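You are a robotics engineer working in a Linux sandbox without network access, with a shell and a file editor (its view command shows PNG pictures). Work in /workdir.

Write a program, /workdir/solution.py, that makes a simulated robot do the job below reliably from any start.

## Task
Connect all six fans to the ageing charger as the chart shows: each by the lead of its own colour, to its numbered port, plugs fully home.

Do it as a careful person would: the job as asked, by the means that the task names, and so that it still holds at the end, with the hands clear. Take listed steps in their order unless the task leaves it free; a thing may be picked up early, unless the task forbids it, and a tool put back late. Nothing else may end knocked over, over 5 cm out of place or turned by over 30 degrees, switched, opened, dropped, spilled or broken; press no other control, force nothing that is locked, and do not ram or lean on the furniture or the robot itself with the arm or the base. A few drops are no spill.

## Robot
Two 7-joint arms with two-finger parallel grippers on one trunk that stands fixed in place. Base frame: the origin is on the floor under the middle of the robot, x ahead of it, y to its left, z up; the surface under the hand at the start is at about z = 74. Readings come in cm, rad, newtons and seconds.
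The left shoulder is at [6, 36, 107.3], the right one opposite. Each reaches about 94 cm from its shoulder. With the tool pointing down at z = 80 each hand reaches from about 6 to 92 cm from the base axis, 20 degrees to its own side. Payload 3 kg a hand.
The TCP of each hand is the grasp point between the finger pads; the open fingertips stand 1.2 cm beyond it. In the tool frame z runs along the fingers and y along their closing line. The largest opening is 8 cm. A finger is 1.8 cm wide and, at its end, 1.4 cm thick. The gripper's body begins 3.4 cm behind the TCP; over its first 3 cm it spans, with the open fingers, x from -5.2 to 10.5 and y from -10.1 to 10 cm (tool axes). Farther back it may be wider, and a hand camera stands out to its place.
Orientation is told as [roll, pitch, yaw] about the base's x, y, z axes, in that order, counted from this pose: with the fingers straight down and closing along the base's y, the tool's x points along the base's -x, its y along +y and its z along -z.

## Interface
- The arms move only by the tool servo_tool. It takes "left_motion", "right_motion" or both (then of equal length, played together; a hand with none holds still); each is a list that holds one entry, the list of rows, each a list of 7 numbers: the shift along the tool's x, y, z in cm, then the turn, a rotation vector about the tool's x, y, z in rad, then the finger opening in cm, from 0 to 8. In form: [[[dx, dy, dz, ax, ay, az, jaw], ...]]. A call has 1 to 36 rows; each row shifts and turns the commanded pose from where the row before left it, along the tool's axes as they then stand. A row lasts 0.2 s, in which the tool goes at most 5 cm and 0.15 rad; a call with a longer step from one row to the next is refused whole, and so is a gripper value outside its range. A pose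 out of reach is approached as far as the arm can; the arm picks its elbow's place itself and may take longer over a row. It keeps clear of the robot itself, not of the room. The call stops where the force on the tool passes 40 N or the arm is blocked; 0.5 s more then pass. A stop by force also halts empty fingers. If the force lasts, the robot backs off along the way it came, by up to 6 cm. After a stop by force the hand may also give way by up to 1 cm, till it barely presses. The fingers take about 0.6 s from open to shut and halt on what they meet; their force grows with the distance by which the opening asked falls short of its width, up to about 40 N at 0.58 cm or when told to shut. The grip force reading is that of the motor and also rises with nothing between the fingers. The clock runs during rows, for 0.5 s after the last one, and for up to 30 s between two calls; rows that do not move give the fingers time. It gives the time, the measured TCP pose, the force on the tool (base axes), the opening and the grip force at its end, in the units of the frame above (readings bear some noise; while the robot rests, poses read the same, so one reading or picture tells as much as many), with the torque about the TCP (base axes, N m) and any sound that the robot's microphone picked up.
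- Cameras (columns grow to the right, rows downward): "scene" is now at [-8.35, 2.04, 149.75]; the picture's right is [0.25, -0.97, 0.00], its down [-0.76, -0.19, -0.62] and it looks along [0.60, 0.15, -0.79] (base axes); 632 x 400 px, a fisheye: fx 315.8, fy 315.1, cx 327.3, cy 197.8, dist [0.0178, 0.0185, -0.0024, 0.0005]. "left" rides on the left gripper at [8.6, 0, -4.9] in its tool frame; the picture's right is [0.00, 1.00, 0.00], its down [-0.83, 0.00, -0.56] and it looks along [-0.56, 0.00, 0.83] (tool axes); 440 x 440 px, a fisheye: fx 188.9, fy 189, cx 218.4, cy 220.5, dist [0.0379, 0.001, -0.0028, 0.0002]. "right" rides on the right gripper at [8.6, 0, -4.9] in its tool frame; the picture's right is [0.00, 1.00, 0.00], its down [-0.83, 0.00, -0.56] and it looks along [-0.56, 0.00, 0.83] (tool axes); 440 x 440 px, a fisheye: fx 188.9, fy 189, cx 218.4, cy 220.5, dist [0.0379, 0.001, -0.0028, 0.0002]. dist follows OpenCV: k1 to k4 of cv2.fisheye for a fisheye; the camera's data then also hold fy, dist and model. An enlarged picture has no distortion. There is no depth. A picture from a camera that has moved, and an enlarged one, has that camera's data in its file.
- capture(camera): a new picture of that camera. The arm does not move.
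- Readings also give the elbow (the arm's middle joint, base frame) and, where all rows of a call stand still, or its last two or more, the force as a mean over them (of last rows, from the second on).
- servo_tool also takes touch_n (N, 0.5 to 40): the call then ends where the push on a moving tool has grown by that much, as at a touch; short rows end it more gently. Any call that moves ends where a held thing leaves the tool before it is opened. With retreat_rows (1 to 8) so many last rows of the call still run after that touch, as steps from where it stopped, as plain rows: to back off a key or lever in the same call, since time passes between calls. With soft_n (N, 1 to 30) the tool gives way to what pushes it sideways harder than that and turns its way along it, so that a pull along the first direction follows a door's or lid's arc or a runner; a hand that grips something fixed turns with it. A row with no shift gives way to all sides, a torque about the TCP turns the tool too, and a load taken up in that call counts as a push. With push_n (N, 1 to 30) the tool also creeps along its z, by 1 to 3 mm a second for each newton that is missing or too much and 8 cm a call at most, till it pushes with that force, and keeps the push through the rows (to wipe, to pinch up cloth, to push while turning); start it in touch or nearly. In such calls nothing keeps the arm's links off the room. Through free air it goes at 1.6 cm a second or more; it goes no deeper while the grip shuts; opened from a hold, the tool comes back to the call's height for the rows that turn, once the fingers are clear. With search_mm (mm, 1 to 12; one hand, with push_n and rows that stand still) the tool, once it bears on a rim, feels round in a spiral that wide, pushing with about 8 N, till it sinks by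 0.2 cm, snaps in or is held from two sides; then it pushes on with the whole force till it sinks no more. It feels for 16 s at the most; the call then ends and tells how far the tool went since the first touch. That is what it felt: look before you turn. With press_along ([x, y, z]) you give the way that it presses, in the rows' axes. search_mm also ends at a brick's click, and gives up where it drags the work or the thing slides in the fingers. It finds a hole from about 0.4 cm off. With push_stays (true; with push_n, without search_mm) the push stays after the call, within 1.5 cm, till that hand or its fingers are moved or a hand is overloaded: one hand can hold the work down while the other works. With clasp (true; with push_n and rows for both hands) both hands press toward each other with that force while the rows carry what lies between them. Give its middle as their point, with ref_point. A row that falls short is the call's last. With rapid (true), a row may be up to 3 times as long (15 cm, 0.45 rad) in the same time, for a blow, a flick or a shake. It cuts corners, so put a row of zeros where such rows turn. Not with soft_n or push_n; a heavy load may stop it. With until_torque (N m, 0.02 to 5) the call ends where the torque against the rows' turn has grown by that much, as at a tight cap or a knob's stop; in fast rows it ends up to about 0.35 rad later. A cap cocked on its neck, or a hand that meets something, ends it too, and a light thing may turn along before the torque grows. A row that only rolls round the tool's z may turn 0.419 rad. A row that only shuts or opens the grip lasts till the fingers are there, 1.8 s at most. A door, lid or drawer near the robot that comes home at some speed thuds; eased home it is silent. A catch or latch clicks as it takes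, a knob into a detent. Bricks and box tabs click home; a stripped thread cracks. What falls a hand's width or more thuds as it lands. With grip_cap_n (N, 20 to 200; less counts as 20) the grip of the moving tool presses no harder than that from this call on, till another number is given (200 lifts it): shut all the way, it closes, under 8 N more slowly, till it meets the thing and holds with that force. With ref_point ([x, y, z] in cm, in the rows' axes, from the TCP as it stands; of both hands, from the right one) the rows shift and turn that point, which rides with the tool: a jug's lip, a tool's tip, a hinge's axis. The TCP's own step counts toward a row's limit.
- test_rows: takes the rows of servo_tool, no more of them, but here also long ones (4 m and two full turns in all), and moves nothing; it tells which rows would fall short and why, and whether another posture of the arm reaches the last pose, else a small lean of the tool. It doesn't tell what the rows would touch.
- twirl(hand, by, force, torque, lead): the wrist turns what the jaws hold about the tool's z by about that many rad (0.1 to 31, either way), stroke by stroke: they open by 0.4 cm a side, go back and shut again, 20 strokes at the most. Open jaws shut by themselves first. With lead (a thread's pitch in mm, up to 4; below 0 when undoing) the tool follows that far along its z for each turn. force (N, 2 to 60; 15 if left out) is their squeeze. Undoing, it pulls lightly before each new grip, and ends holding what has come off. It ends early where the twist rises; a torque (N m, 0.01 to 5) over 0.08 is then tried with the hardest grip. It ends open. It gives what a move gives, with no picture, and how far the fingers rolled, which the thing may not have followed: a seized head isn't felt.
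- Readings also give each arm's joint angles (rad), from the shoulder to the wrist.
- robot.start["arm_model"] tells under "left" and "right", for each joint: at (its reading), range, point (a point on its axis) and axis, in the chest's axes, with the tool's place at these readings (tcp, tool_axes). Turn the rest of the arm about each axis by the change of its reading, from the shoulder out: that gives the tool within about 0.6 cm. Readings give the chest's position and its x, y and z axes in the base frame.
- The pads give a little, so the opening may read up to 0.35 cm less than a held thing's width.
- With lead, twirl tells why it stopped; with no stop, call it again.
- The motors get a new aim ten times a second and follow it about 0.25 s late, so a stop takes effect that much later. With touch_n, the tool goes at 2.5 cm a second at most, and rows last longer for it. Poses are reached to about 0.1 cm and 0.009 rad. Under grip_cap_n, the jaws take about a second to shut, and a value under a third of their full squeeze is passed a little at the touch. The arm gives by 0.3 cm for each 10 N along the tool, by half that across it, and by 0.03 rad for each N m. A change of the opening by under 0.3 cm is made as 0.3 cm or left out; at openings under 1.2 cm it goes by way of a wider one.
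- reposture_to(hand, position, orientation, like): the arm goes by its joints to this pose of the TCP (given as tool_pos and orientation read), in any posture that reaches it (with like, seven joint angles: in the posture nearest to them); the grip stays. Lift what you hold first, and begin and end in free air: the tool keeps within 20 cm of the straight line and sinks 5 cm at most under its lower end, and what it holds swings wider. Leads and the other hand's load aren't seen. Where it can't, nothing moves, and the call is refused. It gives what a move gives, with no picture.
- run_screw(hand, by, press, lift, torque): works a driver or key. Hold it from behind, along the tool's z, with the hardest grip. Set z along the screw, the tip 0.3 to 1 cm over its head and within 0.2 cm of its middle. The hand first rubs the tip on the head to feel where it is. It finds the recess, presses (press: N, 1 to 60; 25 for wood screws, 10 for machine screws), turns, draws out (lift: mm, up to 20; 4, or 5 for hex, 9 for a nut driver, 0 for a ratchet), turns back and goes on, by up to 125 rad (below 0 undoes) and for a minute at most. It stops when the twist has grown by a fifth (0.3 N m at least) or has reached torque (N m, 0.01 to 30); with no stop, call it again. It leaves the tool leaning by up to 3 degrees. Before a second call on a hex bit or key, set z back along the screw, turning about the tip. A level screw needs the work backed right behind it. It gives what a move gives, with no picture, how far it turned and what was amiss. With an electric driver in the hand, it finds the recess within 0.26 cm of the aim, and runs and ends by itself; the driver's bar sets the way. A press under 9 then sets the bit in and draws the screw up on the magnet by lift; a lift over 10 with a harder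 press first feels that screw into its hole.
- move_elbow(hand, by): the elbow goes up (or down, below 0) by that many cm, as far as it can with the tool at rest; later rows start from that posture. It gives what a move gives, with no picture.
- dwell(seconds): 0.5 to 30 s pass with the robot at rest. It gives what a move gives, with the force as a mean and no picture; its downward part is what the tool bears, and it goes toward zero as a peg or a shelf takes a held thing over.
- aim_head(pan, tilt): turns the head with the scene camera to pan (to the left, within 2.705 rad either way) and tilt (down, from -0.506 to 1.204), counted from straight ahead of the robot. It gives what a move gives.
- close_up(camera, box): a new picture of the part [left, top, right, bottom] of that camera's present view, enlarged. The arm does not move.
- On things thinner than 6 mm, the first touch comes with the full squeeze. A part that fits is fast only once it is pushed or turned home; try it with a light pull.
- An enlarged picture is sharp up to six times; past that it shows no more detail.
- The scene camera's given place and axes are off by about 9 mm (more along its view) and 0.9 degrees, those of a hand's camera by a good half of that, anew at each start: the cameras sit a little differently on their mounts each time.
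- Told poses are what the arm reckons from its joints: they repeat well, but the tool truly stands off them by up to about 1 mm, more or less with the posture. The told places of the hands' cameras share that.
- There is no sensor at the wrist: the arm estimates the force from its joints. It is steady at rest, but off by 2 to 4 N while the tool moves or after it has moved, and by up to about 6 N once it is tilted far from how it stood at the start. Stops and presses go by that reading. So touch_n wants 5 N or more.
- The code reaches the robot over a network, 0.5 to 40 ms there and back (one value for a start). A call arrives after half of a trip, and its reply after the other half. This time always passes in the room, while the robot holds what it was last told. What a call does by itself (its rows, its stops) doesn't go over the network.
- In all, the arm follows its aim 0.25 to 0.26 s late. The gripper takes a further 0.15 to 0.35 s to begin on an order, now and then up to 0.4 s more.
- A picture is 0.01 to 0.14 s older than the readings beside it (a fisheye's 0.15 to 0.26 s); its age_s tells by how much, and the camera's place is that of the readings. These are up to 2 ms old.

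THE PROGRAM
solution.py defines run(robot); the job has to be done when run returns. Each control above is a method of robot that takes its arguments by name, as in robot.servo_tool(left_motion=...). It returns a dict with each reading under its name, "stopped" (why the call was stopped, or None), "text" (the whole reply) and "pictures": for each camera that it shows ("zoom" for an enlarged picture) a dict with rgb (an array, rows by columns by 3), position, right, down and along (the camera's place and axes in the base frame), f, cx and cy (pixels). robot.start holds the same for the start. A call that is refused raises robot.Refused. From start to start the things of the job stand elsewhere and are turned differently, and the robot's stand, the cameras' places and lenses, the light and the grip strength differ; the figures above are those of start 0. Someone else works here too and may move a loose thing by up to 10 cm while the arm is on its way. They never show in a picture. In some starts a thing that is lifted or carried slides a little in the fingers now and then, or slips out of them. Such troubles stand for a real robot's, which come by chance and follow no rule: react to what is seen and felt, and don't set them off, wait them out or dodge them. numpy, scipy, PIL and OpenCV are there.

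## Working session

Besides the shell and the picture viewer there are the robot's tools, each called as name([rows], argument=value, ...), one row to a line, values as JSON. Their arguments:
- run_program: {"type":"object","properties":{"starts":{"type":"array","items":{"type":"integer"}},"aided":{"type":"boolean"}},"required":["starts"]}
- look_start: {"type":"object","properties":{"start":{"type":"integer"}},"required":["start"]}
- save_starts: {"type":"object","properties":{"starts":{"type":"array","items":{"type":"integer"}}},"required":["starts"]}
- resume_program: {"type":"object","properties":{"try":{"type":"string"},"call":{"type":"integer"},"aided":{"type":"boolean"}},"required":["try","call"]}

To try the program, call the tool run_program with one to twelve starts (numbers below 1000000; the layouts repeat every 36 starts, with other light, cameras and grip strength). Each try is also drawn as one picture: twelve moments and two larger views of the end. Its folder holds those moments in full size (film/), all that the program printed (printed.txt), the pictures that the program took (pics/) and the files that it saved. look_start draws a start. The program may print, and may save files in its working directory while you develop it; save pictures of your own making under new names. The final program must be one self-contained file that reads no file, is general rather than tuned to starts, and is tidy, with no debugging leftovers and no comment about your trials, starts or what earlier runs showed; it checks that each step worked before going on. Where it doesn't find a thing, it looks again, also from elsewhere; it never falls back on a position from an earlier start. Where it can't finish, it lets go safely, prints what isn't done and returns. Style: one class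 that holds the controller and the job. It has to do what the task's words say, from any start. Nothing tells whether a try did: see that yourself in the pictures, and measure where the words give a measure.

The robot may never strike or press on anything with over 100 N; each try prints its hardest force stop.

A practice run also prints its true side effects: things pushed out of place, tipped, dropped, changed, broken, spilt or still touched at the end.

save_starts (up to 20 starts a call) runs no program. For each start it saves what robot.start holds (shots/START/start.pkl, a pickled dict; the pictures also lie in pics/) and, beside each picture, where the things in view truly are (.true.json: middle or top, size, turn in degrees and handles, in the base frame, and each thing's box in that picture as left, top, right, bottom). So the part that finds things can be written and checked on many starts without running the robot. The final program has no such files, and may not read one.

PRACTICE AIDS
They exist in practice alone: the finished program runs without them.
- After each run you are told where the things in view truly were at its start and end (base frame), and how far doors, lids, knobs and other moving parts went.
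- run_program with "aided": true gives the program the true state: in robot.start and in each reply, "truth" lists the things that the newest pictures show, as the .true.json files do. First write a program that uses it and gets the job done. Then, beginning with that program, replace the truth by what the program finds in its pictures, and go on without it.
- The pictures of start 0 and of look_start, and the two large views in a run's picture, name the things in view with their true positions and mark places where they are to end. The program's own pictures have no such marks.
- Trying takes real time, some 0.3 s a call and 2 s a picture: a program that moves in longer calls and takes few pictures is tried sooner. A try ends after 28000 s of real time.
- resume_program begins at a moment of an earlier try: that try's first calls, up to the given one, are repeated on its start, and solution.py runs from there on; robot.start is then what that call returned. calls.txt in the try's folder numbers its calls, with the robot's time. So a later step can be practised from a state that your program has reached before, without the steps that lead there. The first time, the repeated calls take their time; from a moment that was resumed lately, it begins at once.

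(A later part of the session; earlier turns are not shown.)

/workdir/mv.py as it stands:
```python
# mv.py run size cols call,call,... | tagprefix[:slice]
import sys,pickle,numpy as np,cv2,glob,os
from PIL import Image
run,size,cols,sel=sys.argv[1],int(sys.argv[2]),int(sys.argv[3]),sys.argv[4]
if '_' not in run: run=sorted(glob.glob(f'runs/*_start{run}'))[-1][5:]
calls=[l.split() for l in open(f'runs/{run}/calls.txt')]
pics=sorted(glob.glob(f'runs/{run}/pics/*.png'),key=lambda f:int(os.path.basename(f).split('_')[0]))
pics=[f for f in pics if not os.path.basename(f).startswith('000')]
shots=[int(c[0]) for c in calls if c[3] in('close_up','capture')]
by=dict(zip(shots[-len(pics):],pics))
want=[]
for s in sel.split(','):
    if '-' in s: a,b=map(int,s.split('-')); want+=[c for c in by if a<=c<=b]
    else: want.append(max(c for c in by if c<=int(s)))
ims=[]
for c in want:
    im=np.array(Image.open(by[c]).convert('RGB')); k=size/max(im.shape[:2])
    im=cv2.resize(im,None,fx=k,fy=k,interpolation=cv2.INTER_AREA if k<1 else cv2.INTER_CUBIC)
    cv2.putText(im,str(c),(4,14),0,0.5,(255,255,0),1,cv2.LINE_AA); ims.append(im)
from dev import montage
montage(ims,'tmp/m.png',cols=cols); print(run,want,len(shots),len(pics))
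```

run_program(starts=[3,13,2,4,5,7])

```text
start 3: the program ran to its end; ended at 757 s after 529 calls; force stops 0; side effects: none; picture: runs/024_start3/film.png
truly, at the start (base frame, cm): blue charge lead middle [56.6, 19.9, 74.2]; blue wide plug middle [69.0, 13.4, 74.4], turned -109.0 degrees; blue narrow plug middle [70.3, 17.2, 74.4], turned -109.0 degrees; yellow charge lead middle [51.3, 1.5, 74.2]; yellow wide plug middle [65.1, -0.4, 74.4], turned -90.0 degrees; yellow narrow plug middle [65.1, 3.6, 74.4], turned -90.0 degrees; green charge lead middle [58.2, -10.5, 74.2]; green wide plug middle [72.1, -9.8, 74.4], turned -79.0 degrees; green narrow plug middle [71.2, -5.9, 74.4], turned -77.0 degrees; purple charge lead middle [56.9, -14.0, 74.3]; purple wide plug middle [70.5, -13.7, 74.4], turned -100.0 degrees; purple narrow plug middle [70.5, -17.6, 74.4], turned -100.0 degrees; white charge lead middle [59.2, -30.3, 74.2]; white wide plug middle [70.9, -22.9, 74.4], turned -61.0 degrees; white narrow plug middle [72.6, -26.5, 74.4], turned -62.0 degrees; pink charge lead middle [48.2, -35.5, 74.2]
truly, at the end (base frame, cm): blue charge lead middle [64.6, 3.4, 76.2]; blue wide plug middle [76.7, -8.5, 78.0], turned -90.0 degrees; blue narrow plug middle [76.9, 15.5, 79.0], turned -90.0 degrees; yellow charge lead middle [64.5, -2.8, 76.1]; yellow wide plug middle [76.7, -14.5, 78.0], turned -89.0 degrees; yellow narrow plug middle [76.9, 8.4, 79.0], turned -90.0 degrees; green charge lead middle [63.4, -1.9, 75.8]; green wide plug middle [76.7, -5.5, 78.0], turned -91.0 degrees; green narrow plug middle [76.9, 1.5, 79.0], turned -90.0 degrees; purple charge lead middle [63.4, -24.2, 76.0]; purple wide plug middle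 [76.7, -20.5, 77.9], turned -90.0 degrees; purple narrow plug middle [76.9, -27.6, 79.0], turned -90.0 degrees; white charge lead middle [62.9, -21.1, 76.1]; white wide plug middle [76.7, -11.6, 78.0], turned -87.0 degrees; white narrow plug middle [55.6, -24.1, 74.5], turned -12.0 degrees; pink charge lead middle [65.1, -27.7, 75.9]
Not done: the white lead is not fully home in its fan.
seated 11 attempts 24 real 1105

start 13: the program ran to its end; ended at 1319 s after 944 calls; force stops 13, the hardest at 168 N; side effects: none; picture: runs/024_start13/film.png
truly, at the start (base frame, cm): blue charge lead middle [58.4, 37.6, 74.2]; blue wide plug middle [69.7, 29.4, 74.4], turned -118.0 degrees; blue narrow plug middle [71.5, 32.9, 74.4], turned -118.0 degrees; yellow charge lead middle [51.6, 15.9, 74.2]; yellow wide plug middle [65.6, 16.0, 74.4], turned -81.0 degrees; yellow narrow plug middle [64.9, 19.9, 74.4], turned -81.0 degrees; green charge lead middle [57.4, 10.0, 74.2]; green wide plug middle [69.4, 7.8, 74.4], turned -120.0 degrees; green narrow plug middle [71.4, 11.3, 74.4], turned -120.0 degrees; purple charge lead middle [54.1, -4.9, 74.2]; purple wide plug middle [67.7, -2.0, 74.4], turned -86.0 degrees; purple narrow plug middle [67.9, -6.0, 74.4], turned -86.0 degrees; white charge lead middle [54.1, -18.2, 74.4]; white wide plug middle [66.6, -11.7, 74.4], turned -69.0 degrees; white narrow plug middle [67.5, -15.6, 74.4], turned -72.0 degrees; pink charge lead middle [51.1, -19.0, 74.2]
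truly, at the end (base frame, cm): blue charge lead middle [62.0, 22.7, 75.8]; blue wide plug middle [65.5, 4.8, 75.0], turned -91.0 degrees; blue narrow plug middle [76.9, 30.5, 79.0], turned -90.0 degrees; yellow charge lead middle [64.5, 12.1, 76.0]; yellow wide plug middle [76.7, 0.5, 77.9], turned -90.0 degrees; yellow narrow plug middle [76.9, 23.4, 79.0], turned -90.0 degrees; green charge lead middle [63.6, 12.4, 75.7]; green wide plug middle [76.7, 9.5, 78.0], turned -91.0 degrees; green narrow plug middle [76.9, 16.4, 79.0], turned -90.0 degrees; purple charge lead middle [63.8, -9.3, 75.4]; purple wide plug middle [76.7, -5.5, 77.9], turned -90.0 degrees; purple narrow plug middle [76.9, -12.5, 79.0], turned -90.0 degrees; white charge lead middle [64.8, -7.4, 75.0]; white wide plug middle [76.7, 3.5, 77.9], turned -90.0 degrees; white narrow plug middle [76.4, -21.3, 74.4], turned -121.0 degrees; pink charge lead middle [63.4, -11.4, 75.4]
Not done: the blue lead is not fully home in the charger.
Not done: the white lead is not fully home in its fan.
Not done: the pink lead is not fully home in its fan.
seated 9 attempts 49 real 1543

start 2: the program ran to its end; ended at 520 s after 370 calls; force stops 0; side effects: none; picture: runs/024_start2/film.png
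truly, at the start (base frame, cm): blue charge lead middle [44.7, 5.3, 74.2]; blue wide plug middle [58.4, 4.1, 74.4], turned -92.0 degrees; blue narrow plug middle [58.4, 8.0, 74.4], turned -86.0 degrees; yellow charge lead middle [55.5, 15.9, 74.2]; yellow wide plug middle [66.5, 7.4, 74.4], turned -119.0 degrees; yellow narrow plug middle [68.4, 10.9, 74.4], turned -119.0 degrees; green charge lead middle [50.6, 0.0, 74.3]; green wide plug middle [64.3, -4.0, 74.4], turned -100.0 degrees; green narrow plug middle [64.0, -0.1, 74.4], turned -95.0 degrees; purple charge lead middle [54.4, -18.8, 74.3]; purple wide plug middle [65.9, -11.1, 74.4], turned -64.0 degrees; purple narrow plug middle [67.6, -14.7, 74.4], turned -65.0 degrees; white charge lead middle [51.3, -20.5, 74.3]; white wide plug middle [64.6, -24.4, 74.4], turned -114.0 degrees; white narrow plug middle [63.0, -28.0, 74.4], turned -115.0 degrees; pink charge lead middle [47.7, -32.0, 74.2]
truly, at the end (base frame, cm): blue charge lead middle [59.7, 7.2, 76.1]; blue wide plug middle [71.7, -3.5, 78.0], turned -90.0 degrees; blue narrow plug middle [71.9, 20.4, 79.0], turned -90.0 degrees; yellow charge lead middle [59.8, 3.1, 76.2]; yellow wide plug middle [71.7, -9.5, 77.9], turned -91.0 degrees; yellow narrow plug middle [71.9, 13.5, 79.0], turned -90.0 degrees; green charge lead middle [58.8, 0.3, 75.8]; green wide plug middle [71.7, -0.5, 78.0], turned -90.0 degrees; green narrow plug middle [71.8, 6.5, 79.0], turned -90.0 degrees; purple charge lead middle [58.4, -19.2, 75.8]; purple wide plug middle [71.7, -15.5, 77.9], turned -89.0 degrees; purple narrow plug middle [71.9, -22.5, 79.0], turned -90.0 degrees; white charge lead middle [60.2, -18.8, 76.0]; white wide plug middle [71.7, -6.6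, 78.0], turned -88.0 degrees; white narrow plug middle [71.9, -29.5, 79.0], turned -90.0 degrees; pink charge lead middle [59.7, -24.5, 76.1]
All six fans are connected as the chart shows.
seated 12 attempts 13 real 778

start 4: the program ran to its end; ended at 538 s after 372 calls; force stops 0; side effects: none; picture: runs/024_start4/film.png
truly, at the start (base frame, cm): blue charge lead middle [39.4, 25.2, 74.3]; blue wide plug middle [53.1, 25.4, 74.4], turned -82.0 degrees; blue narrow plug middle [52.9, 29.4, 74.4], turned -81.0 degrees; yellow charge lead middle [38.6, 22.2, 74.2]; yellow wide plug middle [51.0, 15.6, 74.4], turned -108.0 degrees; yellow narrow plug middle [52.1, 19.5, 74.4], turned -108.0 degrees; green charge lead middle [40.8, 4.0, 74.2]; green wide plug middle [54.3, 7.2, 74.4], turned -69.0 degrees; green narrow plug middle [52.9, 10.9, 74.4], turned -69.0 degrees; purple charge lead middle [43.8, -11.2, 74.2]; purple wide plug middle [56.2, -4.3, 74.4], turned -66.0 degrees; purple narrow plug middle [57.1, -8.3, 74.4], turned -68.0 degrees; white charge lead middle [43.2, -18.4, 74.2]; white wide plug middle [56.0, -13.2, 74.4], turned -76.0 degrees; white narrow plug middle [57.2, -17.1, 74.4], turned -79.0 degrees; pink charge lead middle [43.6, -34.7, 74.2]
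truly, at the end (base frame, cm): blue charge lead middle [49.9, 17.2, 77.6]; blue wide plug middle [61.8, 6.5, 78.0], turned -90.0 degrees; blue narrow plug middle [61.8, 30.4, 79.0], turned -90.0 degrees; yellow charge lead middle [49.2, 13.2, 77.9]; yellow wide plug middle [61.7, 0.5, 77.9], turned -90.0 degrees; yellow narrow plug middle [61.8, 23.5, 79.0], turned -90.0 degrees; green charge lead middle [49.2, 13.0, 76.2]; green wide plug middle [61.7, 9.5, 78.0], turned -91.0 degrees; green narrow plug middle [61.9, 16.5, 79.0], turned -90.0 degrees; purple charge lead middle [49.8, -11.2, 75.6]; purple wide plug middle [61.7, -5.5, 77.9], turned -90.0 degrees; purple narrow plug middle [61.9, -12.5, 79.0], turned -90.0 degrees; white charge lead middle [49.5, -8.2, 76.2]; white wide plug middle [61.8, 3.5, 78.0], turned -90.0 degrees; white narrow plug middle [61.9, -19.4, 79.0], turned -90.0 degrees; pink charge lead middle [49.7, -15.2, 76.2]
All six fans are connected as the chart shows.
seated 12 attempts 15 real 824

start 5: the program ran to its end; ended at 549 s after 399 calls; force stops 0; side effects: none; picture: runs/024_start5/film.png
truly, at the start (base frame, cm): blue charge lead middle [37.8, 14.4, 74.2]; blue wide plug middle [51.6, 12.6, 74.4], turned -89.0 degrees; blue narrow plug middle [51.5, 16.6, 74.4], turned -89.0 degrees; yellow charge lead middle [40.9, -1.6, 74.2]; yellow wide plug middle [54.8, -0.5, 74.4], turned -77.0 degrees; yellow narrow plug middle [53.9, 3.4, 74.4], turned -77.0 degrees; green charge lead middle [40.3, -10.5, 74.4]; green wide plug middle [54.0, -10.5, 74.4], turned -90.0 degrees; green narrow plug middle [53.7, -6.5, 74.4], turned -85.0 degrees; purple charge lead middle [43.2, -13.0, 74.3];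 purple wide plug middle [57.3, -14.5, 74.4], turned -98.0 degrees; purple narrow plug middle [55.9, -18.0, 74.4], turned -106.0 degrees; white charge lead middle [43.5, -16.2, 74.5]; white wide plug middle [56.7, -22.8, 74.4], turned -124.0 degrees; white narrow plug middle [52.8, -25.0, 74.4], turned -116.0 degrees; pink charge lead middle [38.3, -41.7, 74.2]
truly, at the end (base frame, cm): blue charge lead middle [49.6, 3.6, 76.3]; blue wide plug middle [61.7, -8.5, 78.0], turned -90.0 degrees; blue narrow plug middle [61.9, 15.6, 79.0], turned -90.0 degrees; yellow charge lead middle [49.6, -2.8, 76.0]; yellow wide plug middle [61.7, -14.5, 78.0], turned -90.0 degrees; yellow narrow plug middle [61.9, 8.5, 79.0], turned -90.0 degrees; green charge lead middle [48.6, -0.3, 75.8]; green wide plug middle [61.7, -5.4, 78.0], turned -92.0 degrees; green narrow plug middle [61.9, 1.5, 79.0], turned -90.0 degrees; purple charge lead middle [48.8, -24.0, 76.1]; purple wide plug middle [61.7, -20.5, 78.0], turned -90.0 degrees; purple narrow plug middle [61.9, -27.4, 79.0], turned -91.0 degrees; white charge lead middle [49.5, -23.4, 76.0]; white wide plug middle [61.7, -11.6, 78.0], turned -88.0 degrees; white narrow plug middle [61.9, -34.5, 79.0], turned -90.0 degrees; pink charge lead middle [49.7, -29.7, 76.1]
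All six fans are connected as the chart shows.
seated 12 attempts 14 real 900

start 7: the program ran to its end; ended at 563 s after 396 calls; force stops 0; side effects: none; picture: runs/024_start7/film.png
truly, at the start (base frame, cm): blue charge lead middle [49.7, 25.7, 74.2]; blue wide plug middle [62.6, 20.3, 74.4], turned -105.0 degrees; blue narrow plug middle [63.5, 24.1, 74.4], turned -105.0 degrees; yellow charge lead middle [42.6, 9.9, 74.2]; yellow wide plug middle [55.8, 5.2, 74.4], turned -101.0 degrees; yellow narrow plug middle [56.5, 9.1, 74.4], turned -101.0 degrees; green charge lead middle [43.7, -3.9, 74.2]; green wide plug middle [57.3, -6.8, 74.4], turned -94.0 degrees; green narrow plug middle [57.6, -2.9, 74.4], turned -94.0 degrees; purple charge lead middle [46.5, -14.1, 74.2]; purple wide plug middle [60.4, -14.3, 74.4], turned -99.0 degrees; purple narrow plug middle [59.8, -18.2, 74.4], turned -99.0 degrees; white charge lead middle [40.2, -23.1, 74.3]; white wide plug middle [53.9, -19.0, 74.4], turned -82.0 degrees; white narrow plug middle [53.6, -22.2, 74.4], turned -75.0 degrees; pink charge lead middle [47.0, -23.2, 74.2]
truly, at the end (base frame, cm): blue charge lead middle [54.6, 8.4, 76.1]; blue wide plug middle [66.7, -3.5, 78.0], turned -90.0 degrees; blue narrow plug middle [66.8, 20.5, 79.0], turned -90.0 degrees; yellow charge lead middle [54.5, 2.0, 76.1]; yellow wide plug middle [66.7, -9.6, 78.0], turned -88.0 degrees; yellow narrow plug middle [66.9, 13.4, 79.0], turned -90.0 degrees; green charge lead middle [55.0, 2.1, 76.0]; green wide plug middle [66.7, -0.5, 77.9], turned -90.0 degrees; green narrow plug middle [66.9, 6.5, 79.0], turned -90.0 degrees; purple charge lead middle [54.2, -15.5, 75.8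]; purple wide plug middle [66.7, -15.5, 77.9], turned -90.0 degrees; purple narrow plug middle [66.9, -22.5, 79.0], turned -90.0 degrees; white charge lead middle [54.5, -18.1, 76.2]; white wide plug middle [66.7, -6.5, 77.9], turned -90.0 degrees; white narrow plug middle [66.9, -29.4, 79.0], turned -90.0 degrees; pink charge lead middle [54.7, -24.4, 76.2]
All six fans are connected as the chart shows.
seated 12 attempts 14 real 878
```

```bash
cd /workdir && python3 brief.py 3 13 2 4 5 7 | cut -c1-420
```

```text
## 024_start3
#221 white N
#225 white N R s0.77 @-0.8 -13.7 0.4 rpy 0.1 -0.0 1.2 | g 4.8 -7.0 0.1 INDIRECT skew-1.2 w0.18 | lay -8.2 -11.2 0.3
#244 white N
#248 white N R s0.78 @-3.5 -11.5 0.4 rpy -0.0 0.0 0.8 | g 3.5 -6.0 0.1 INDIRECT skew-0.3 w0.20 | lay -14.5 -1.2 0.3
#267 blue W
#321 white N
#326 white N R s0.43 @-14.6 -5.5 0.8 rpy -1.0 -0.3 -0.4 | g 3.1 0.9 0.4 INDIRECT w0.59 | lay -23.2 -14.8 -0.3 [#342 stop row 2 ( touch 7]
#345 white N
#349 white N R s0.00 @-22.5 -11.2 0.5 rpy 0.0 0.0 -1.7
#360 white N R s0.00 @-22.4 -11.1 0.5 rpy 0.0 0.0 -1.7
#371 white N R s0.00 @-22.4 -11.1 0.5 rpy 0.0 0.0 -1.7
#382 white N R s0.00 @-22.4 -11.1 0.5 rpy 0.0 0.0 -1.7
#393 white N R s0.00 @-22.4 -11.1 0.5 rpy 0.0 0.0 -1.7 
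     #422 seat purple n s1.00 -0.30 -0.08 0.10 0.02 -0.00 [#426 stop row 10 touch 24] [press purw 0.05] [press purn 0.11]
## 024_start13
#33 white N
#59 purple N R s1.00 @-9.9 -8.0 0.3 rpy 0.0 -0.0 0.1 | g -0.0 -0.8 0.1 w1.12 | h s1.00 0.98 -1.01 rp -0.00 -0.03 [#77 stop row 12 touch 27] | p -0.22 FAIL | h s0.91 0.97 -0.98 rp -0.00 -0.07 [#82 stop row 13 touch 27] | p -0.17 FAIL | h s0.68 1.05 -0.95 rp -0.00 -0.08 | p 0.54 ok
#116 yellow W R s1.00 @-12.5 14.0 0.4 rpy -0.0 0.0 0.1 | g 2.8 -0.5 0.4 INDIRECT w1.48 | lay -13.5 3.5 -0.3
#156 yellow W
#221 pink W
#226 pink W R s1.00 @-12.6 -21.9 0.4 rpy -0.0 0.0 -0.1 | g 2.6 0.9 0.1 INDIRECT w1.51 | lay -7.8 -23.0 -0.1
#266 pink N
#270 white N
#274 white N R s0.84 @-6.0 -16.2 0.6 rpy 0.0 0.1 -0.7 | g 2.6 -0.5 0.1 INDIRECT skew0.3 entry -0.0 -0.0 w1.09 | lay -7.2 -21.0 -0.3
#299 white N R s1.00 @-6.6 -21.5 0.4 rpy -0.0 -0.0 -0.9 | g 3.3 -1.2 0.1 INDIRECT skew0.6 w1.12 | lay -6.8 -26.0 -0.3
#318 blue W L s0.99 @-8.3 27.4 0.4 rpy 0.1 0.0 -0.5 | g -0.0 -1.8 0.1 w1.51 | h s1.00 1.85 -0.81 rp -0.00 -0.02 [#336 stop row 15 touch 27] | p -0.24 FAIL | h s0.94 1.84 -0.75 rp -0.01 -0.10 [#341 stop row 8 ( touch 24] [press bluw -0.50]
#385 pink N R s0.24 @-12.0 -13.0 2.8 rpy -0.2 -0.4 -0.4
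#396 pink N R s1.00 @-10.7 -23.8 0.9 rpy 0.0 0.4 -2.0 | g 3.9 -7.0 0.1 INDIRECT skew0.7 w0.20 | lay -12.8 -24.5 -0.3
#415 pink N R s1.00 @-13.9 -25.6 0.7 rpy 1.0 -0.0 -0.6 | g -0.0 -0.8 0.1 w0.65 | lay -13.9 -25.6 -0.6 [#428 stop row 9 ( LIMIT None] [#429 stop row 2 ( LIMIT 7]
#432 pink N R s0.76 @-13.0 -25.5 0.7 rpy 0.9 -0.0 -0.8 | g -0.0 -0.8 0.1 w0.65 | lay -13.0 -25.5 -0.8 [#445 stop row 10 LIMIT None] [#446 stop row 3 ( LIMIT 7]
#449 pink N R s0.73 @-12.2 -25.6 0.7 rpy 0.9 -0.0 -0.8 | g -0.0 -0.8 0.1 down 0.03 0.06 -0.13 w0.65 | lay -12.2 -25.6 -0.8 [#462 stop row 9 ( LIMIT None] [#463 stop row 2 ( touch 7] [#464 stop row 1 ( LIMIT None]
#465 pink N R s0.83 @-11.6 -25.6 0.7 rpy 1.0 -0.0 -0.8 | g -0.0 -0.8 0.1 w0.65 | lay -11.6 -25.6 -0.8 [#478 stop row 9 ( LIMIT None] [#479 stop row 2 ( touch 7]
#482 pink N R s0.76 @-10.8 -25.5 0.7 rpy 1.0 -0.0 -0.8 | g -0.0 -0.8 0.1 w0.65 | lay -10.8 -25.5 -0.8 [#495 stop row 9 ( LIMIT None] [#496 stop row 1 ( LIMIT 7]
#499 pink N R s0.87 @-10.0 -25.2 0.7 rpy 1.0 -0.0 -0.7 | g -0.0 -0.8 0.1 w0.65 | lay -10.0 -25.2 -0.7 [#512 stop row 10 LIMIT None] [#513 stop row 3 ( LIMIT 7]
#516 pink N R s1.00 @-9.2 -24.8 0.7 rpy 1.0 -0.0 -0.6 | g -0.0 -0.8 0.1 w0.65 | lay -9.2 -24.8 -0.6 [#529 stop row 10 LIMIT None] [#530 stop row 2 ( touch 7] [#531 stop row 1 ( LIMIT None] [#532 stop row 3 ( right hand): the arm was blocked; the commanded pos]
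#532 pink N [#533 stop row 2 ( right hand): the arm was blocked; the commanded pos] R s0.90 @-8.6 -24.2 0.7 rpy 1.0 -0.0 -0.6 | g -0.0 -0.8 0.1 w0.65 | lay -8.6 -24.2 -0.6 [#545 stop row 9 ( right hand): the arm was blocked; the commanded pos] [#546 stop row 2 ( right hand): the arm was blocked; the commanded pos] [#549 stop row 2 ( right hand): the arm was blocked; the commanded pos]
#549 pink N [#550 stop row 2 ( right hand): the arm was blocked; the commanded pos] [#552 stop row 2 ( right hand): the arm was blocked; the commanded pos] [#554 stop row 2 ( right hand): the arm was blocked; the commanded pos] [#556 stop row 2 ( right hand): the arm was blocked; the commanded pos] R s0.73 @-7.8 -23.6 0.7 rpy -0.5 -0.2 2.7 | g  INDIRECT [#558 stop row 2 ( right hand): the arm was blocked; the command
     #566 seat blue w s1.00 -0.45 0.02 -0.08 -0.06 -0.02 [#568 stop row 2 ( right hand): the arm was blocked; the commanded pos] [#570 stop row 2 ( right hand): the arm was blocked; the commanded pos] 
     #571 seat yellow w s0.93 -0.32 -0.09 0.09 0.01 -0.03 [#572 stop row 2 ( right hand): the arm was blocked; the commanded pos] [#574 stop row 2 ( right hand): the arm was blocked; the commanded pos] 
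     #575 seat white n s0.29 -0.56 0.29 -0.05 -0.08 0.01 [#576 stop row 2 ( right hand): the arm was blocked; the commanded pos] [press whiw 0.04] [press bluw 0.66] [press purw 0.10] [press yelw 0.10] [press purn 0.11]
#615 white N R s0.62 @-1.0 -21.4 4.8 rpy 0.0 0.3 0.0 | g -0.0 -0.8 0.1 w1.11 [#628 heard pop] | h s0.35 0.82 -1.01 rp 0.00 -0.00 | lay -1.0 -21.4 0.0 [#632 fell short right [-0.022 0.101 0.624] [ 0. -0.003 -0. ] [-3.3 -1.1 9.8]] [#633 stop row 4 ( touch 7] [#637 stop row 11 (right hand): the arm was blocked; the commanded pos]
#657 blue W [#658 stop row 10 (right hand): the arm was blocked; the commanded pos] [#660 fell short left [-0.071 -0.356 0.603] [-0.008 -0.003 -0.013] [-0.2 0. 0.6]] L s1.00 @-3.6 4.1 0.4 rpy 0.0 0.0 -0.3 | g 3.4 -5.0 0.1 INDIRECT skew-0.1 entry 0.0 -0.5 w0.23 | lay -9.5 -4.5 -0.3
#682 blue W
#686 blue W L s0.00 @-12.6 3.1 0.5 rpy 0.0 0.0 -1.6
#697 blue W L s0.26 @-12.5 2.9 1.2 rpy -0.5 0.1 -1.6
#708 blue W L s0.25 @-12.5 3.2 1.2 rpy -0.4 0.1 -1.6
#719 white N R s1.00 @-1.5 -23.3 0.4 rpy -0.0 0.0 -0.5 | g  INDIRECT
#728 blue W [#729 stop row 11 (right hand): the arm was blocked; the commanded pos] [#730 stop row 3 ( right hand): the arm was blocked (forearm on someth] L s0.17 @-12.6 2.8 1.4 rpy -0.4 0.2 1.6 [#738 stop row 5 ( right hand): the arm was blocked (forearm on someth]
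#740 white N R s1.00 @-1.5 -23.3 0.4 rpy -0.0 0.0 -0.5 | g  INDIRECT
#749 blue W L s0.00 @-12.6 3.2 0.5 rpy 0.0 0.0 -1.6
#761 white N R s1.00 @-1.5 -23.3 0.4 rpy -0.0 0.0 -0.5 | g  INDIRECT
#770 blue W L s0.26 @-12.5 2.9 1.2 rpy -0.5 0.1 -1.6
#782 white N R s1.00 @-1.6 -23.3 0.4 rpy -0.0 0.0 -0.5 | g  INDIRECT
#791 blue W L s0.25 @-12.5 2.9 1.2 rpy -0.5 0.1 -1.6
#803 white N R s1.00 @-1.5 -23.3 0.4 rpy -0.0 0.0 -0.5 | g  INDIRECT
#812 blue W L s0.25 @-12.5 3.2 1.2 rpy -0.5 0.2 -1.6
#824 white N R s1.00 @-1.5 -23.3 0.4 rpy -0.0 0.0 -0.5 | g  INDIRECT
#833 blue W L s0.24 @-12.5 2.8 1.2 rpy -0.5 0.0 -1.7 [press grew 0.04]
## 024_start2
#49 blue W R s0.97 @-14.6 12.1 0.4 rpy -0.0 0.0 -0.0 | g 2.8 -1.8 0.1 down -0.02 0.01 0.18 w1.48 | h s0.96 1.92 -1.02 rp 0.00 -0.01 | p 0.17 ok
#70 white W R s0.97 @-8.4 -16.3 0.4 rpy -0.0 0.0 -0.4 | g -0.0 -1.8 0.1 w1.51 | h s0.90 1.92 -0.87 rp 0.00 -0.01 | p -0.04 FAIL | h s0.93 1.95 -0.85 rp 0.01 -0.03 [press whiw 0.10 snap]
#163 yellow W R s0.98 @-6.5 15.5 0.4 rpy -0.1 0.0 -0.5 | g -0.0 -1.8 0.1 w1.51 | h s0.96 1.84 -0.89 rp 0.00 -0.01 | p -0.13 FAIL | h s0.93 1.89 -0.86 rp 0.00 -0.06 [press yelw 0.12 snap]
#190 yellow N L s1.00 @-4.2 19.0 0.4 rpy 0.0 0.0 -0.7 | g 3.4 -5.0 0.1 INDIRECT skew0.2 w0.18 | lay -6.8 16.2 -0.3
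#297 pink N R s1.00 @-12.0 -28.8 0.4 rpy -0.0 0.0 -0.5 | g -0.0 -0.8 0.1 w1.08 | h s1.00 0.87 -0.94 rp 0.00 -0.02 | p 0.33 ok 
     #331 seat yellow w s1.00 -0.04 0.08 -0.00 -0.01 -0.13 [#339 stop row 10 touch 24] [press purw -0.65] [press yelw 0.12]
## 024_start4
#214 yellow N
#218 yellow N L s1.00 @-7.1 18.1 0.6 rpy 0.0 0.1 -0.4 | g 2.3 -0.5 0.1 INDIRECT skew0.2 w1.09 | lay -6.5 22.5 -0.1
#257 pink W
#283 pink N R s1.00 @-6.0 -30.6 0.4 rpy -0.0 0.0 -0.4 | g 0.6 -0.8 0.1 skew0.3 w1.09 | h s0.94 0.90 -0.96 rp 0.00 -0.04 | p 0.27 ok [press whiw 0.07] [press grew 0.10] [press purw 0.06] [press yelw 0.06]
## 024_start5
#175 white W R s0.91 @-6.1 -9.9 0.4 rpy 0.0 0.0 -0.4 | g 0.3 -1.8 0.1 skew0.1 entry 0.0 -0.5 w1.54 | h s0.61 1.86 -0.92 rp 0.01 0.00 [#198 stop row 15 touch 27] | p -0.57 FAIL | h s0.56 1.98 -0.89 rp 0.08 -0.03 [#203 stop row 15 touch 27] | p -0.46 FAIL | h s0.40 1.80 -0.89 rp 0.07 -0.04 | lay -6.1 -9.9 -0.4
#211 white W R s1.00 @-6.1 -9.9 0.4 rpy 0.0 0.0 -0.5 | g 2.7 -1.2 0.1 INDIRECT skew0.3 entry 0.0 0.0 w1.54 | lay -8.0 -18.2 -0.3
#325 pink W R s1.00 @-13.6 -20.3 0.4 rpy 0.0 0.0 0.5 | g -0.0 -1.8 0.1 w1.51 | h s1.00 1.80 -0.89 rp -0.00 -0.01 | p 0.11 ok 
     #360 seat yellow w s1.00 -0.07 0.02 0.02 -0.06 -0.13 [#368 stop row 11 touch 24] [press purw -0.03] [press yelw 0.02]
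## 024_start7
#115 white W L s0.99 @-14.2 -10.9 0.4 rpy 0.0 0.0 0.1 | g 3.2 -3.0 0.1 INDIRECT w0.18 | lay -7.2 -14.8 -0.1
#176 pink W R s0.94 @-8.0 -20.9 0.4 rpy 0.0 0.0 -0.6 | g -0.0 -1.8 0.1 w1.51 | h s1.00 1.79 -0.88 rp 0.00 -0.01 | p -0.23 FAIL | h s0.94 1.85 -0.84 rp 0.01 -0.05 [press pinw 0.07 snap]
#202 white N R s1.00 @-11.3 -14.0 0.3 rpy 0.0 -0.0 -0.4 | g 0.3 -0.8 0.1 down -0.02 -0.03 0.17 w1.09 | h s0.95 0.81 -1.09 rp 0.00 -0.01 | p 0.13 ok
#284 blue N L s1.00 @-4.1 31.8 0.4 rpy 0.1 -0.0 0.3 | g 2.7 -1.8 0.1 INDIRECT skew-0.3 w1.12 | lay -6.5 36.5 0.3
#303 blue N L s1.00 @-6.6 37.0 0.3 rpy 0.0 -0.0 0.8 | g 0.6 -0.8 0.1 skew-0.3 w1.09 | h s1.00 0.91 -1.04 rp -0.00 -0.02 | p 0.23 ok 
     #332 seat white w s1.00 -0.02 -0.04 -0.01 -0.02 0.13 
     #340 seat white n s1.00 -0.17 0.07 -0.09 0.01 -0.00 
     #340 seat purple n s1.00 -0.18 0.05 -0.01 -0.04 -0.02 [press whiw 0.09] [press grew 0.10] [press purw 0.10] [press whin 0.07] [press purn 0.09]
```

```bash
cd /workdir && python3 brief.py -a 3 | cut -c1-200 | head -20; python3 mv.py 3 380 5 29,30,223,225,227,229,233,246,248,250,252,256,324,328,330,332,334,347,353,357
```

```text
## 024_start3
#31 purple N R s1.00 @-7.4 -4.6 0.4 rpy 0.0 -0.0 -0.2 | g -0.0 -0.8 0.1 w1.08 | h s1.00 0.74 -0.91 rp -0.00 -0.01 | p 0.21 ok
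#51 purple W R s1.00 @-7.5 -0.6 0.5 rpy -0.0 0.0 -0.2 | g -0.0 -1.1 0.1 w1.51 | h s1.00 1.18 -0.92 rp 0.00 -0.00 | p 0.08 ok
#71 pink W R s0.99 @-16.6 -21.9 0.5 rpy 0.1 0.1 -0.4 | g 1.3 -1.8 0.1 w1.48 | h s0.97 1.75 -0.92 rp -0.00 -0.02 | p 0.05 ok
#92 yellow W R s1.00 @-12.9 12.6 0.4 rpy -0.0 0.0 0.0 | g -0.0 -1.8 0.1 w1.51 | h s1.00 1.89 -0.90 rp -0.00 -0.02 | p 0.13 ok
#113 yellow N L s1.00 @-12.7 16.7 0.3 rpy -0.0 0.0 0.1 | g -0.0 -0.8 0.1 w1.11 | h s1.00 0.72 -0.94 rp 0.00 -0.02 | p 0.20 ok
#134 green N L s1.00 @-6.7 7.2 0.3 rpy 0.0 -0.0 0.2 | g 0.2 -1.2 0.1 w1.08 | h s1.00 1.17 -1.06 rp 0.00 -0.01 | p 0.24 ok
#154 green W R s0.99 @-5.8 3.2 0.4 rpy -0.0 0.0 0.2 | g 0.3 -1.1 0.1 skew-0.1 w1.53 | h s0.97 1.25 -0.90 rp 0.00 0.00 | p 0.12 ok
#175 white W R s0.89 @-7.0 -9.9 0.5 rpy 0.1 0.0 0.6 | g 0.3 -1.8 0.1 entry -0.0 -0.0 w1.51 | h s0.96 1.79 -0.84 rp -0.00 0.01 | p 0.12 ok
#201 pink N R s1.00 @-15.3 -26.5 0.4 rpy 0.0 0.0 -0.8 | g -0.0 -0.8 0.1 w1.11 | h s1.00 0.88 -0.86 rp -0.00 -0.01 | p 0.20 ok
#221 white N
#225 white N R s0.77 @-0.8 -13.7 0.4 rpy 0.1 -0.0 1.2 | g 4.8 -7.0 0.1 INDIRECT skew-1.2 w0.18 | lay -8.2 -11.2 0.3
#244 white N
#248 white N R s0.78 @-3.5 -11.5 0.4 rpy -0.0 0.0 0.8 | g 3.5 -6.0 0.1 INDIRECT skew-0.3 w0.20 | lay -14.5 -1.2 0.3
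#267 blue W
#272 blue W R s1.00 @-9.0 26.5 0.4 rpy 0.0 0.0 -0.3 | g -0.0 -1.8 0.1 entry 1.0 -0.0 w1.51 | h s1.00 1.79 -0.89 rp 0.00 -0.03 | p 0.14 ok
#300 blue N L s1.00 @-7.2 29.9 0.3 rpy -0.0 0.0 0.3 | g -0.0 -0.8 0.1 w1.11 | h s1.00 0.76 -0.96 rp 0.00 -0.02 | p 0.17 ok
#321 white N
#326 white N R s0.43 @-14.6 -5.5 0.8 rpy -1.0 -0.3 -0.4 | g 3.1 0.9 0.4 INDIRECT w0.59 | lay -23.2 -14.8 -0.3 [#342 stop row 2 ( touch 7]
#345 white N
024_start3 [28, 30, 223, 225, 227, 229, 233, 246, 248, 250, 252, 256, 324, 328, 330, 332, 334, 347, 353, 357] 175 175
```

View /workdir/tmp/m.png

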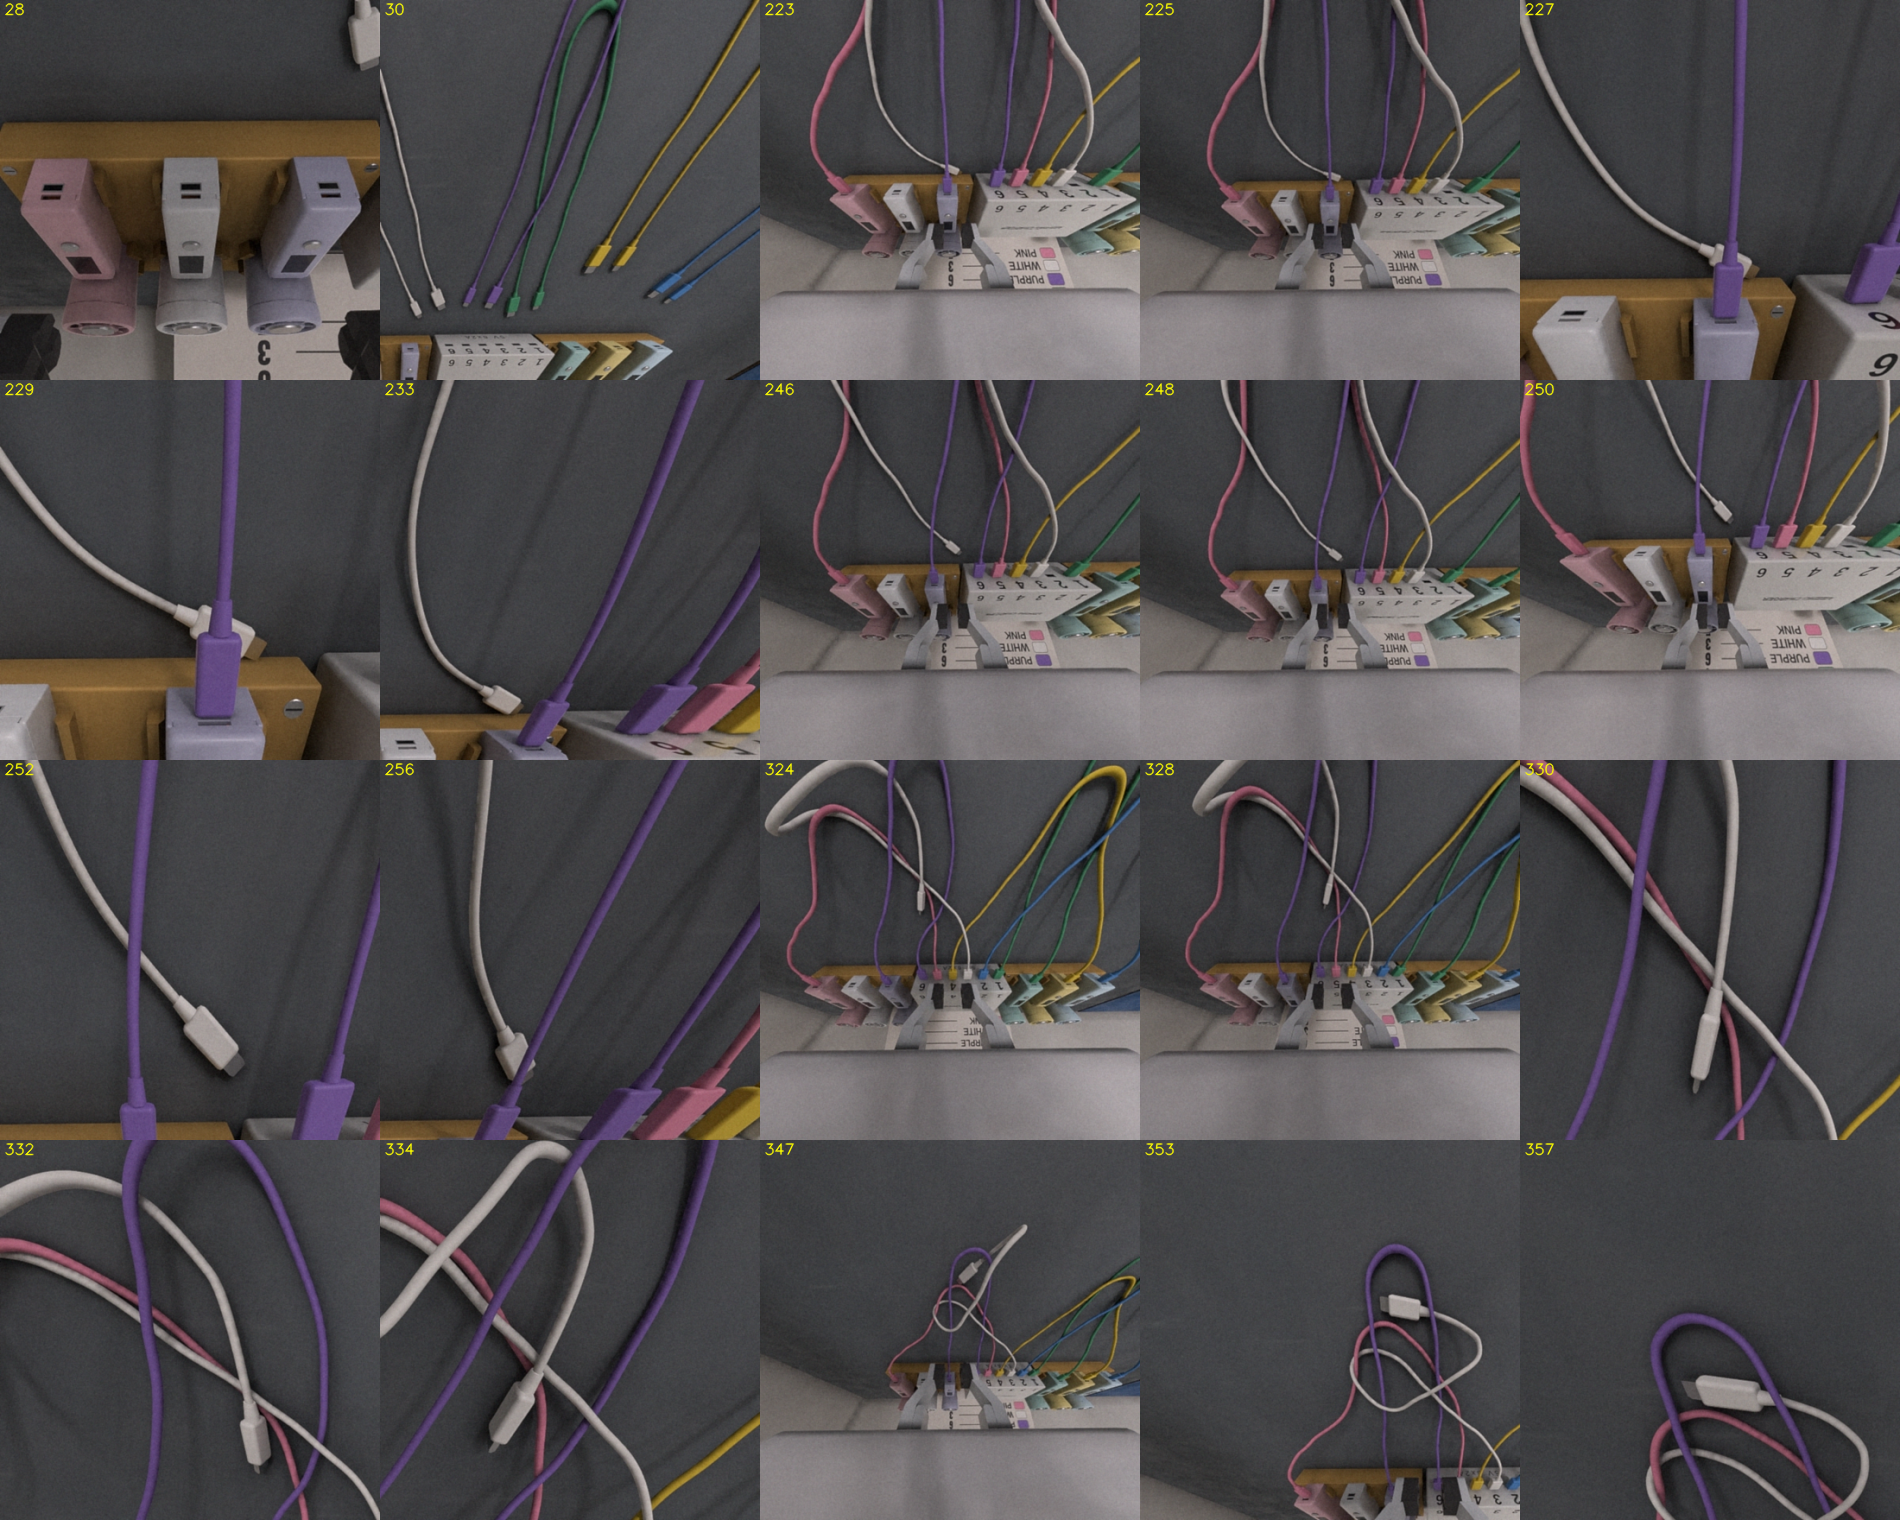

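```bash
cd /workdir && python3 brief.py -a 13 | cut -c1-170 | head -22; python3 mv.py 13 380 5 31,32,35,37,61,118,158,223,225,228,247,268,272,274,301,320,387,398,402,417
```

```text
## 024_start13
#33 white N
#38 white W L s1.00 @-11.4 -13.7 0.4 rpy 0.0 0.0 0.4 | g -0.0 -1.1 0.1 w1.51 | h s0.96 1.24 -0.88 rp -0.01 0.01 | p 0.18 ok
#59 purple N R s1.00 @-9.9 -8.0 0.3 rpy 0.0 -0.0 0.1 | g -0.0 -0.8 0.1 w1.12 | h s1.00 0.98 -1.01 rp -0.00 -0.03 [#77 stop row 12 touch 27] | p -0.22 FAIL | h s0.91 0.97 
#90 purple W R s0.97 @-10.3 -3.9 0.4 rpy 0.0 0.0 -0.0 | g -0.0 -1.1 0.1 entry 0.0 -0.5 w1.51 | h s1.00 1.17 -0.83 rp -0.00 -0.01 | p 0.13 ok
#116 yellow W R s1.00 @-12.5 14.0 0.4 rpy -0.0 0.0 0.1 | g 2.8 -0.5 0.4 INDIRECT w1.48 | lay -13.5 3.5 -0.3
#135 yellow N L s1.00 @-13.0 18.0 0.4 rpy 0.0 -0.0 0.2 | g -0.0 -0.8 0.1 w1.09 | h s1.00 0.78 -0.98 rp 0.00 -0.01 | p 0.26 ok
#156 yellow W
#160 green N L s1.00 @-6.5 9.3 0.4 rpy 0.0 0.0 -0.5 | g -0.0 -0.8 0.1 w1.09 | h s1.00 0.79 -0.97 rp -0.00 -0.01 | p 0.27 ok
#180 yellow W L s1.00 @-12.4 3.5 0.5 rpy 0.0 0.0 -1.0 | g -0.0 -1.8 0.1 w1.51 | h s1.00 1.91 -0.83 rp 0.00 -0.02 | p 0.20 ok
#201 green W L s1.00 @-8.5 5.9 0.4 rpy -0.0 0.0 -0.5 | g 0.3 -1.1 0.1 skew0.1 w1.51 | h s0.92 1.37 -0.90 rp 0.00 -0.00 | p 0.18 ok
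#221 pink W
#226 pink W R s1.00 @-12.6 -21.9 0.4 rpy -0.0 0.0 -0.1 | g 2.6 0.9 0.1 INDIRECT w1.51 | lay -7.8 -23.0 -0.1
#245 pink W R s1.00 @-7.7 -23.0 0.4 rpy -0.0 0.0 -0.2 | g 0.5 -1.8 0.1 w1.51 | h s1.00 1.90 -0.95 rp -0.00 -0.02 | p 0.18 ok
#266 pink N
#270 white N
#274 white N R s0.84 @-6.0 -16.2 0.6 rpy 0.0 0.1 -0.7 | g 2.6 -0.5 0.1 INDIRECT skew0.3 entry -0.0 -0.0 w1.09 | lay -7.2 -21.0 -0.3
#299 white N R s1.00 @-6.6 -21.5 0.4 rpy -0.0 -0.0 -0.9 | g 3.3 -1.2 0.1 INDIRECT skew0.6 w1.12 | lay -6.8 -26.0 -0.3
#318 blue W L s0.99 @-8.3 27.4 0.4 rpy 0.1 0.0 -0.5 | g -0.0 -1.8 0.1 w1.51 | h s1.00 1.85 -0.81 rp -0.00 -0.02 [#336 stop row 15 touch 27] | p -0.24 FAIL | h s0.94 1.84 
#344 blue N L s1.00 @-5.9 30.5 0.4 rpy -0.0 0.0 0.2 | g 0.3 -0.8 0.1 skew-0.1 w1.09 | h s1.00 0.79 -0.94 rp 0.00 -0.01 | p 0.28 ok
#364 white N R s1.00 @-6.8 -26.2 0.4 rpy 0.0 -0.0 -0.9 | g 0.8 -1.2 0.1 skew0.3 w1.09 | h s0.89 1.28 -0.97 rp -0.00 -0.01 | p 0.21 ok
#385 pink N R s0.24 @-12.0 -13.0 2.8 rpy -0.2 -0.4 -0.4
024_start13 [29, 32, 33, 36, 54, 118, 158, 216, 224, 228, 247, 268, 272, 274, 301, 309, 387, 398, 402, 417] 303 303
```

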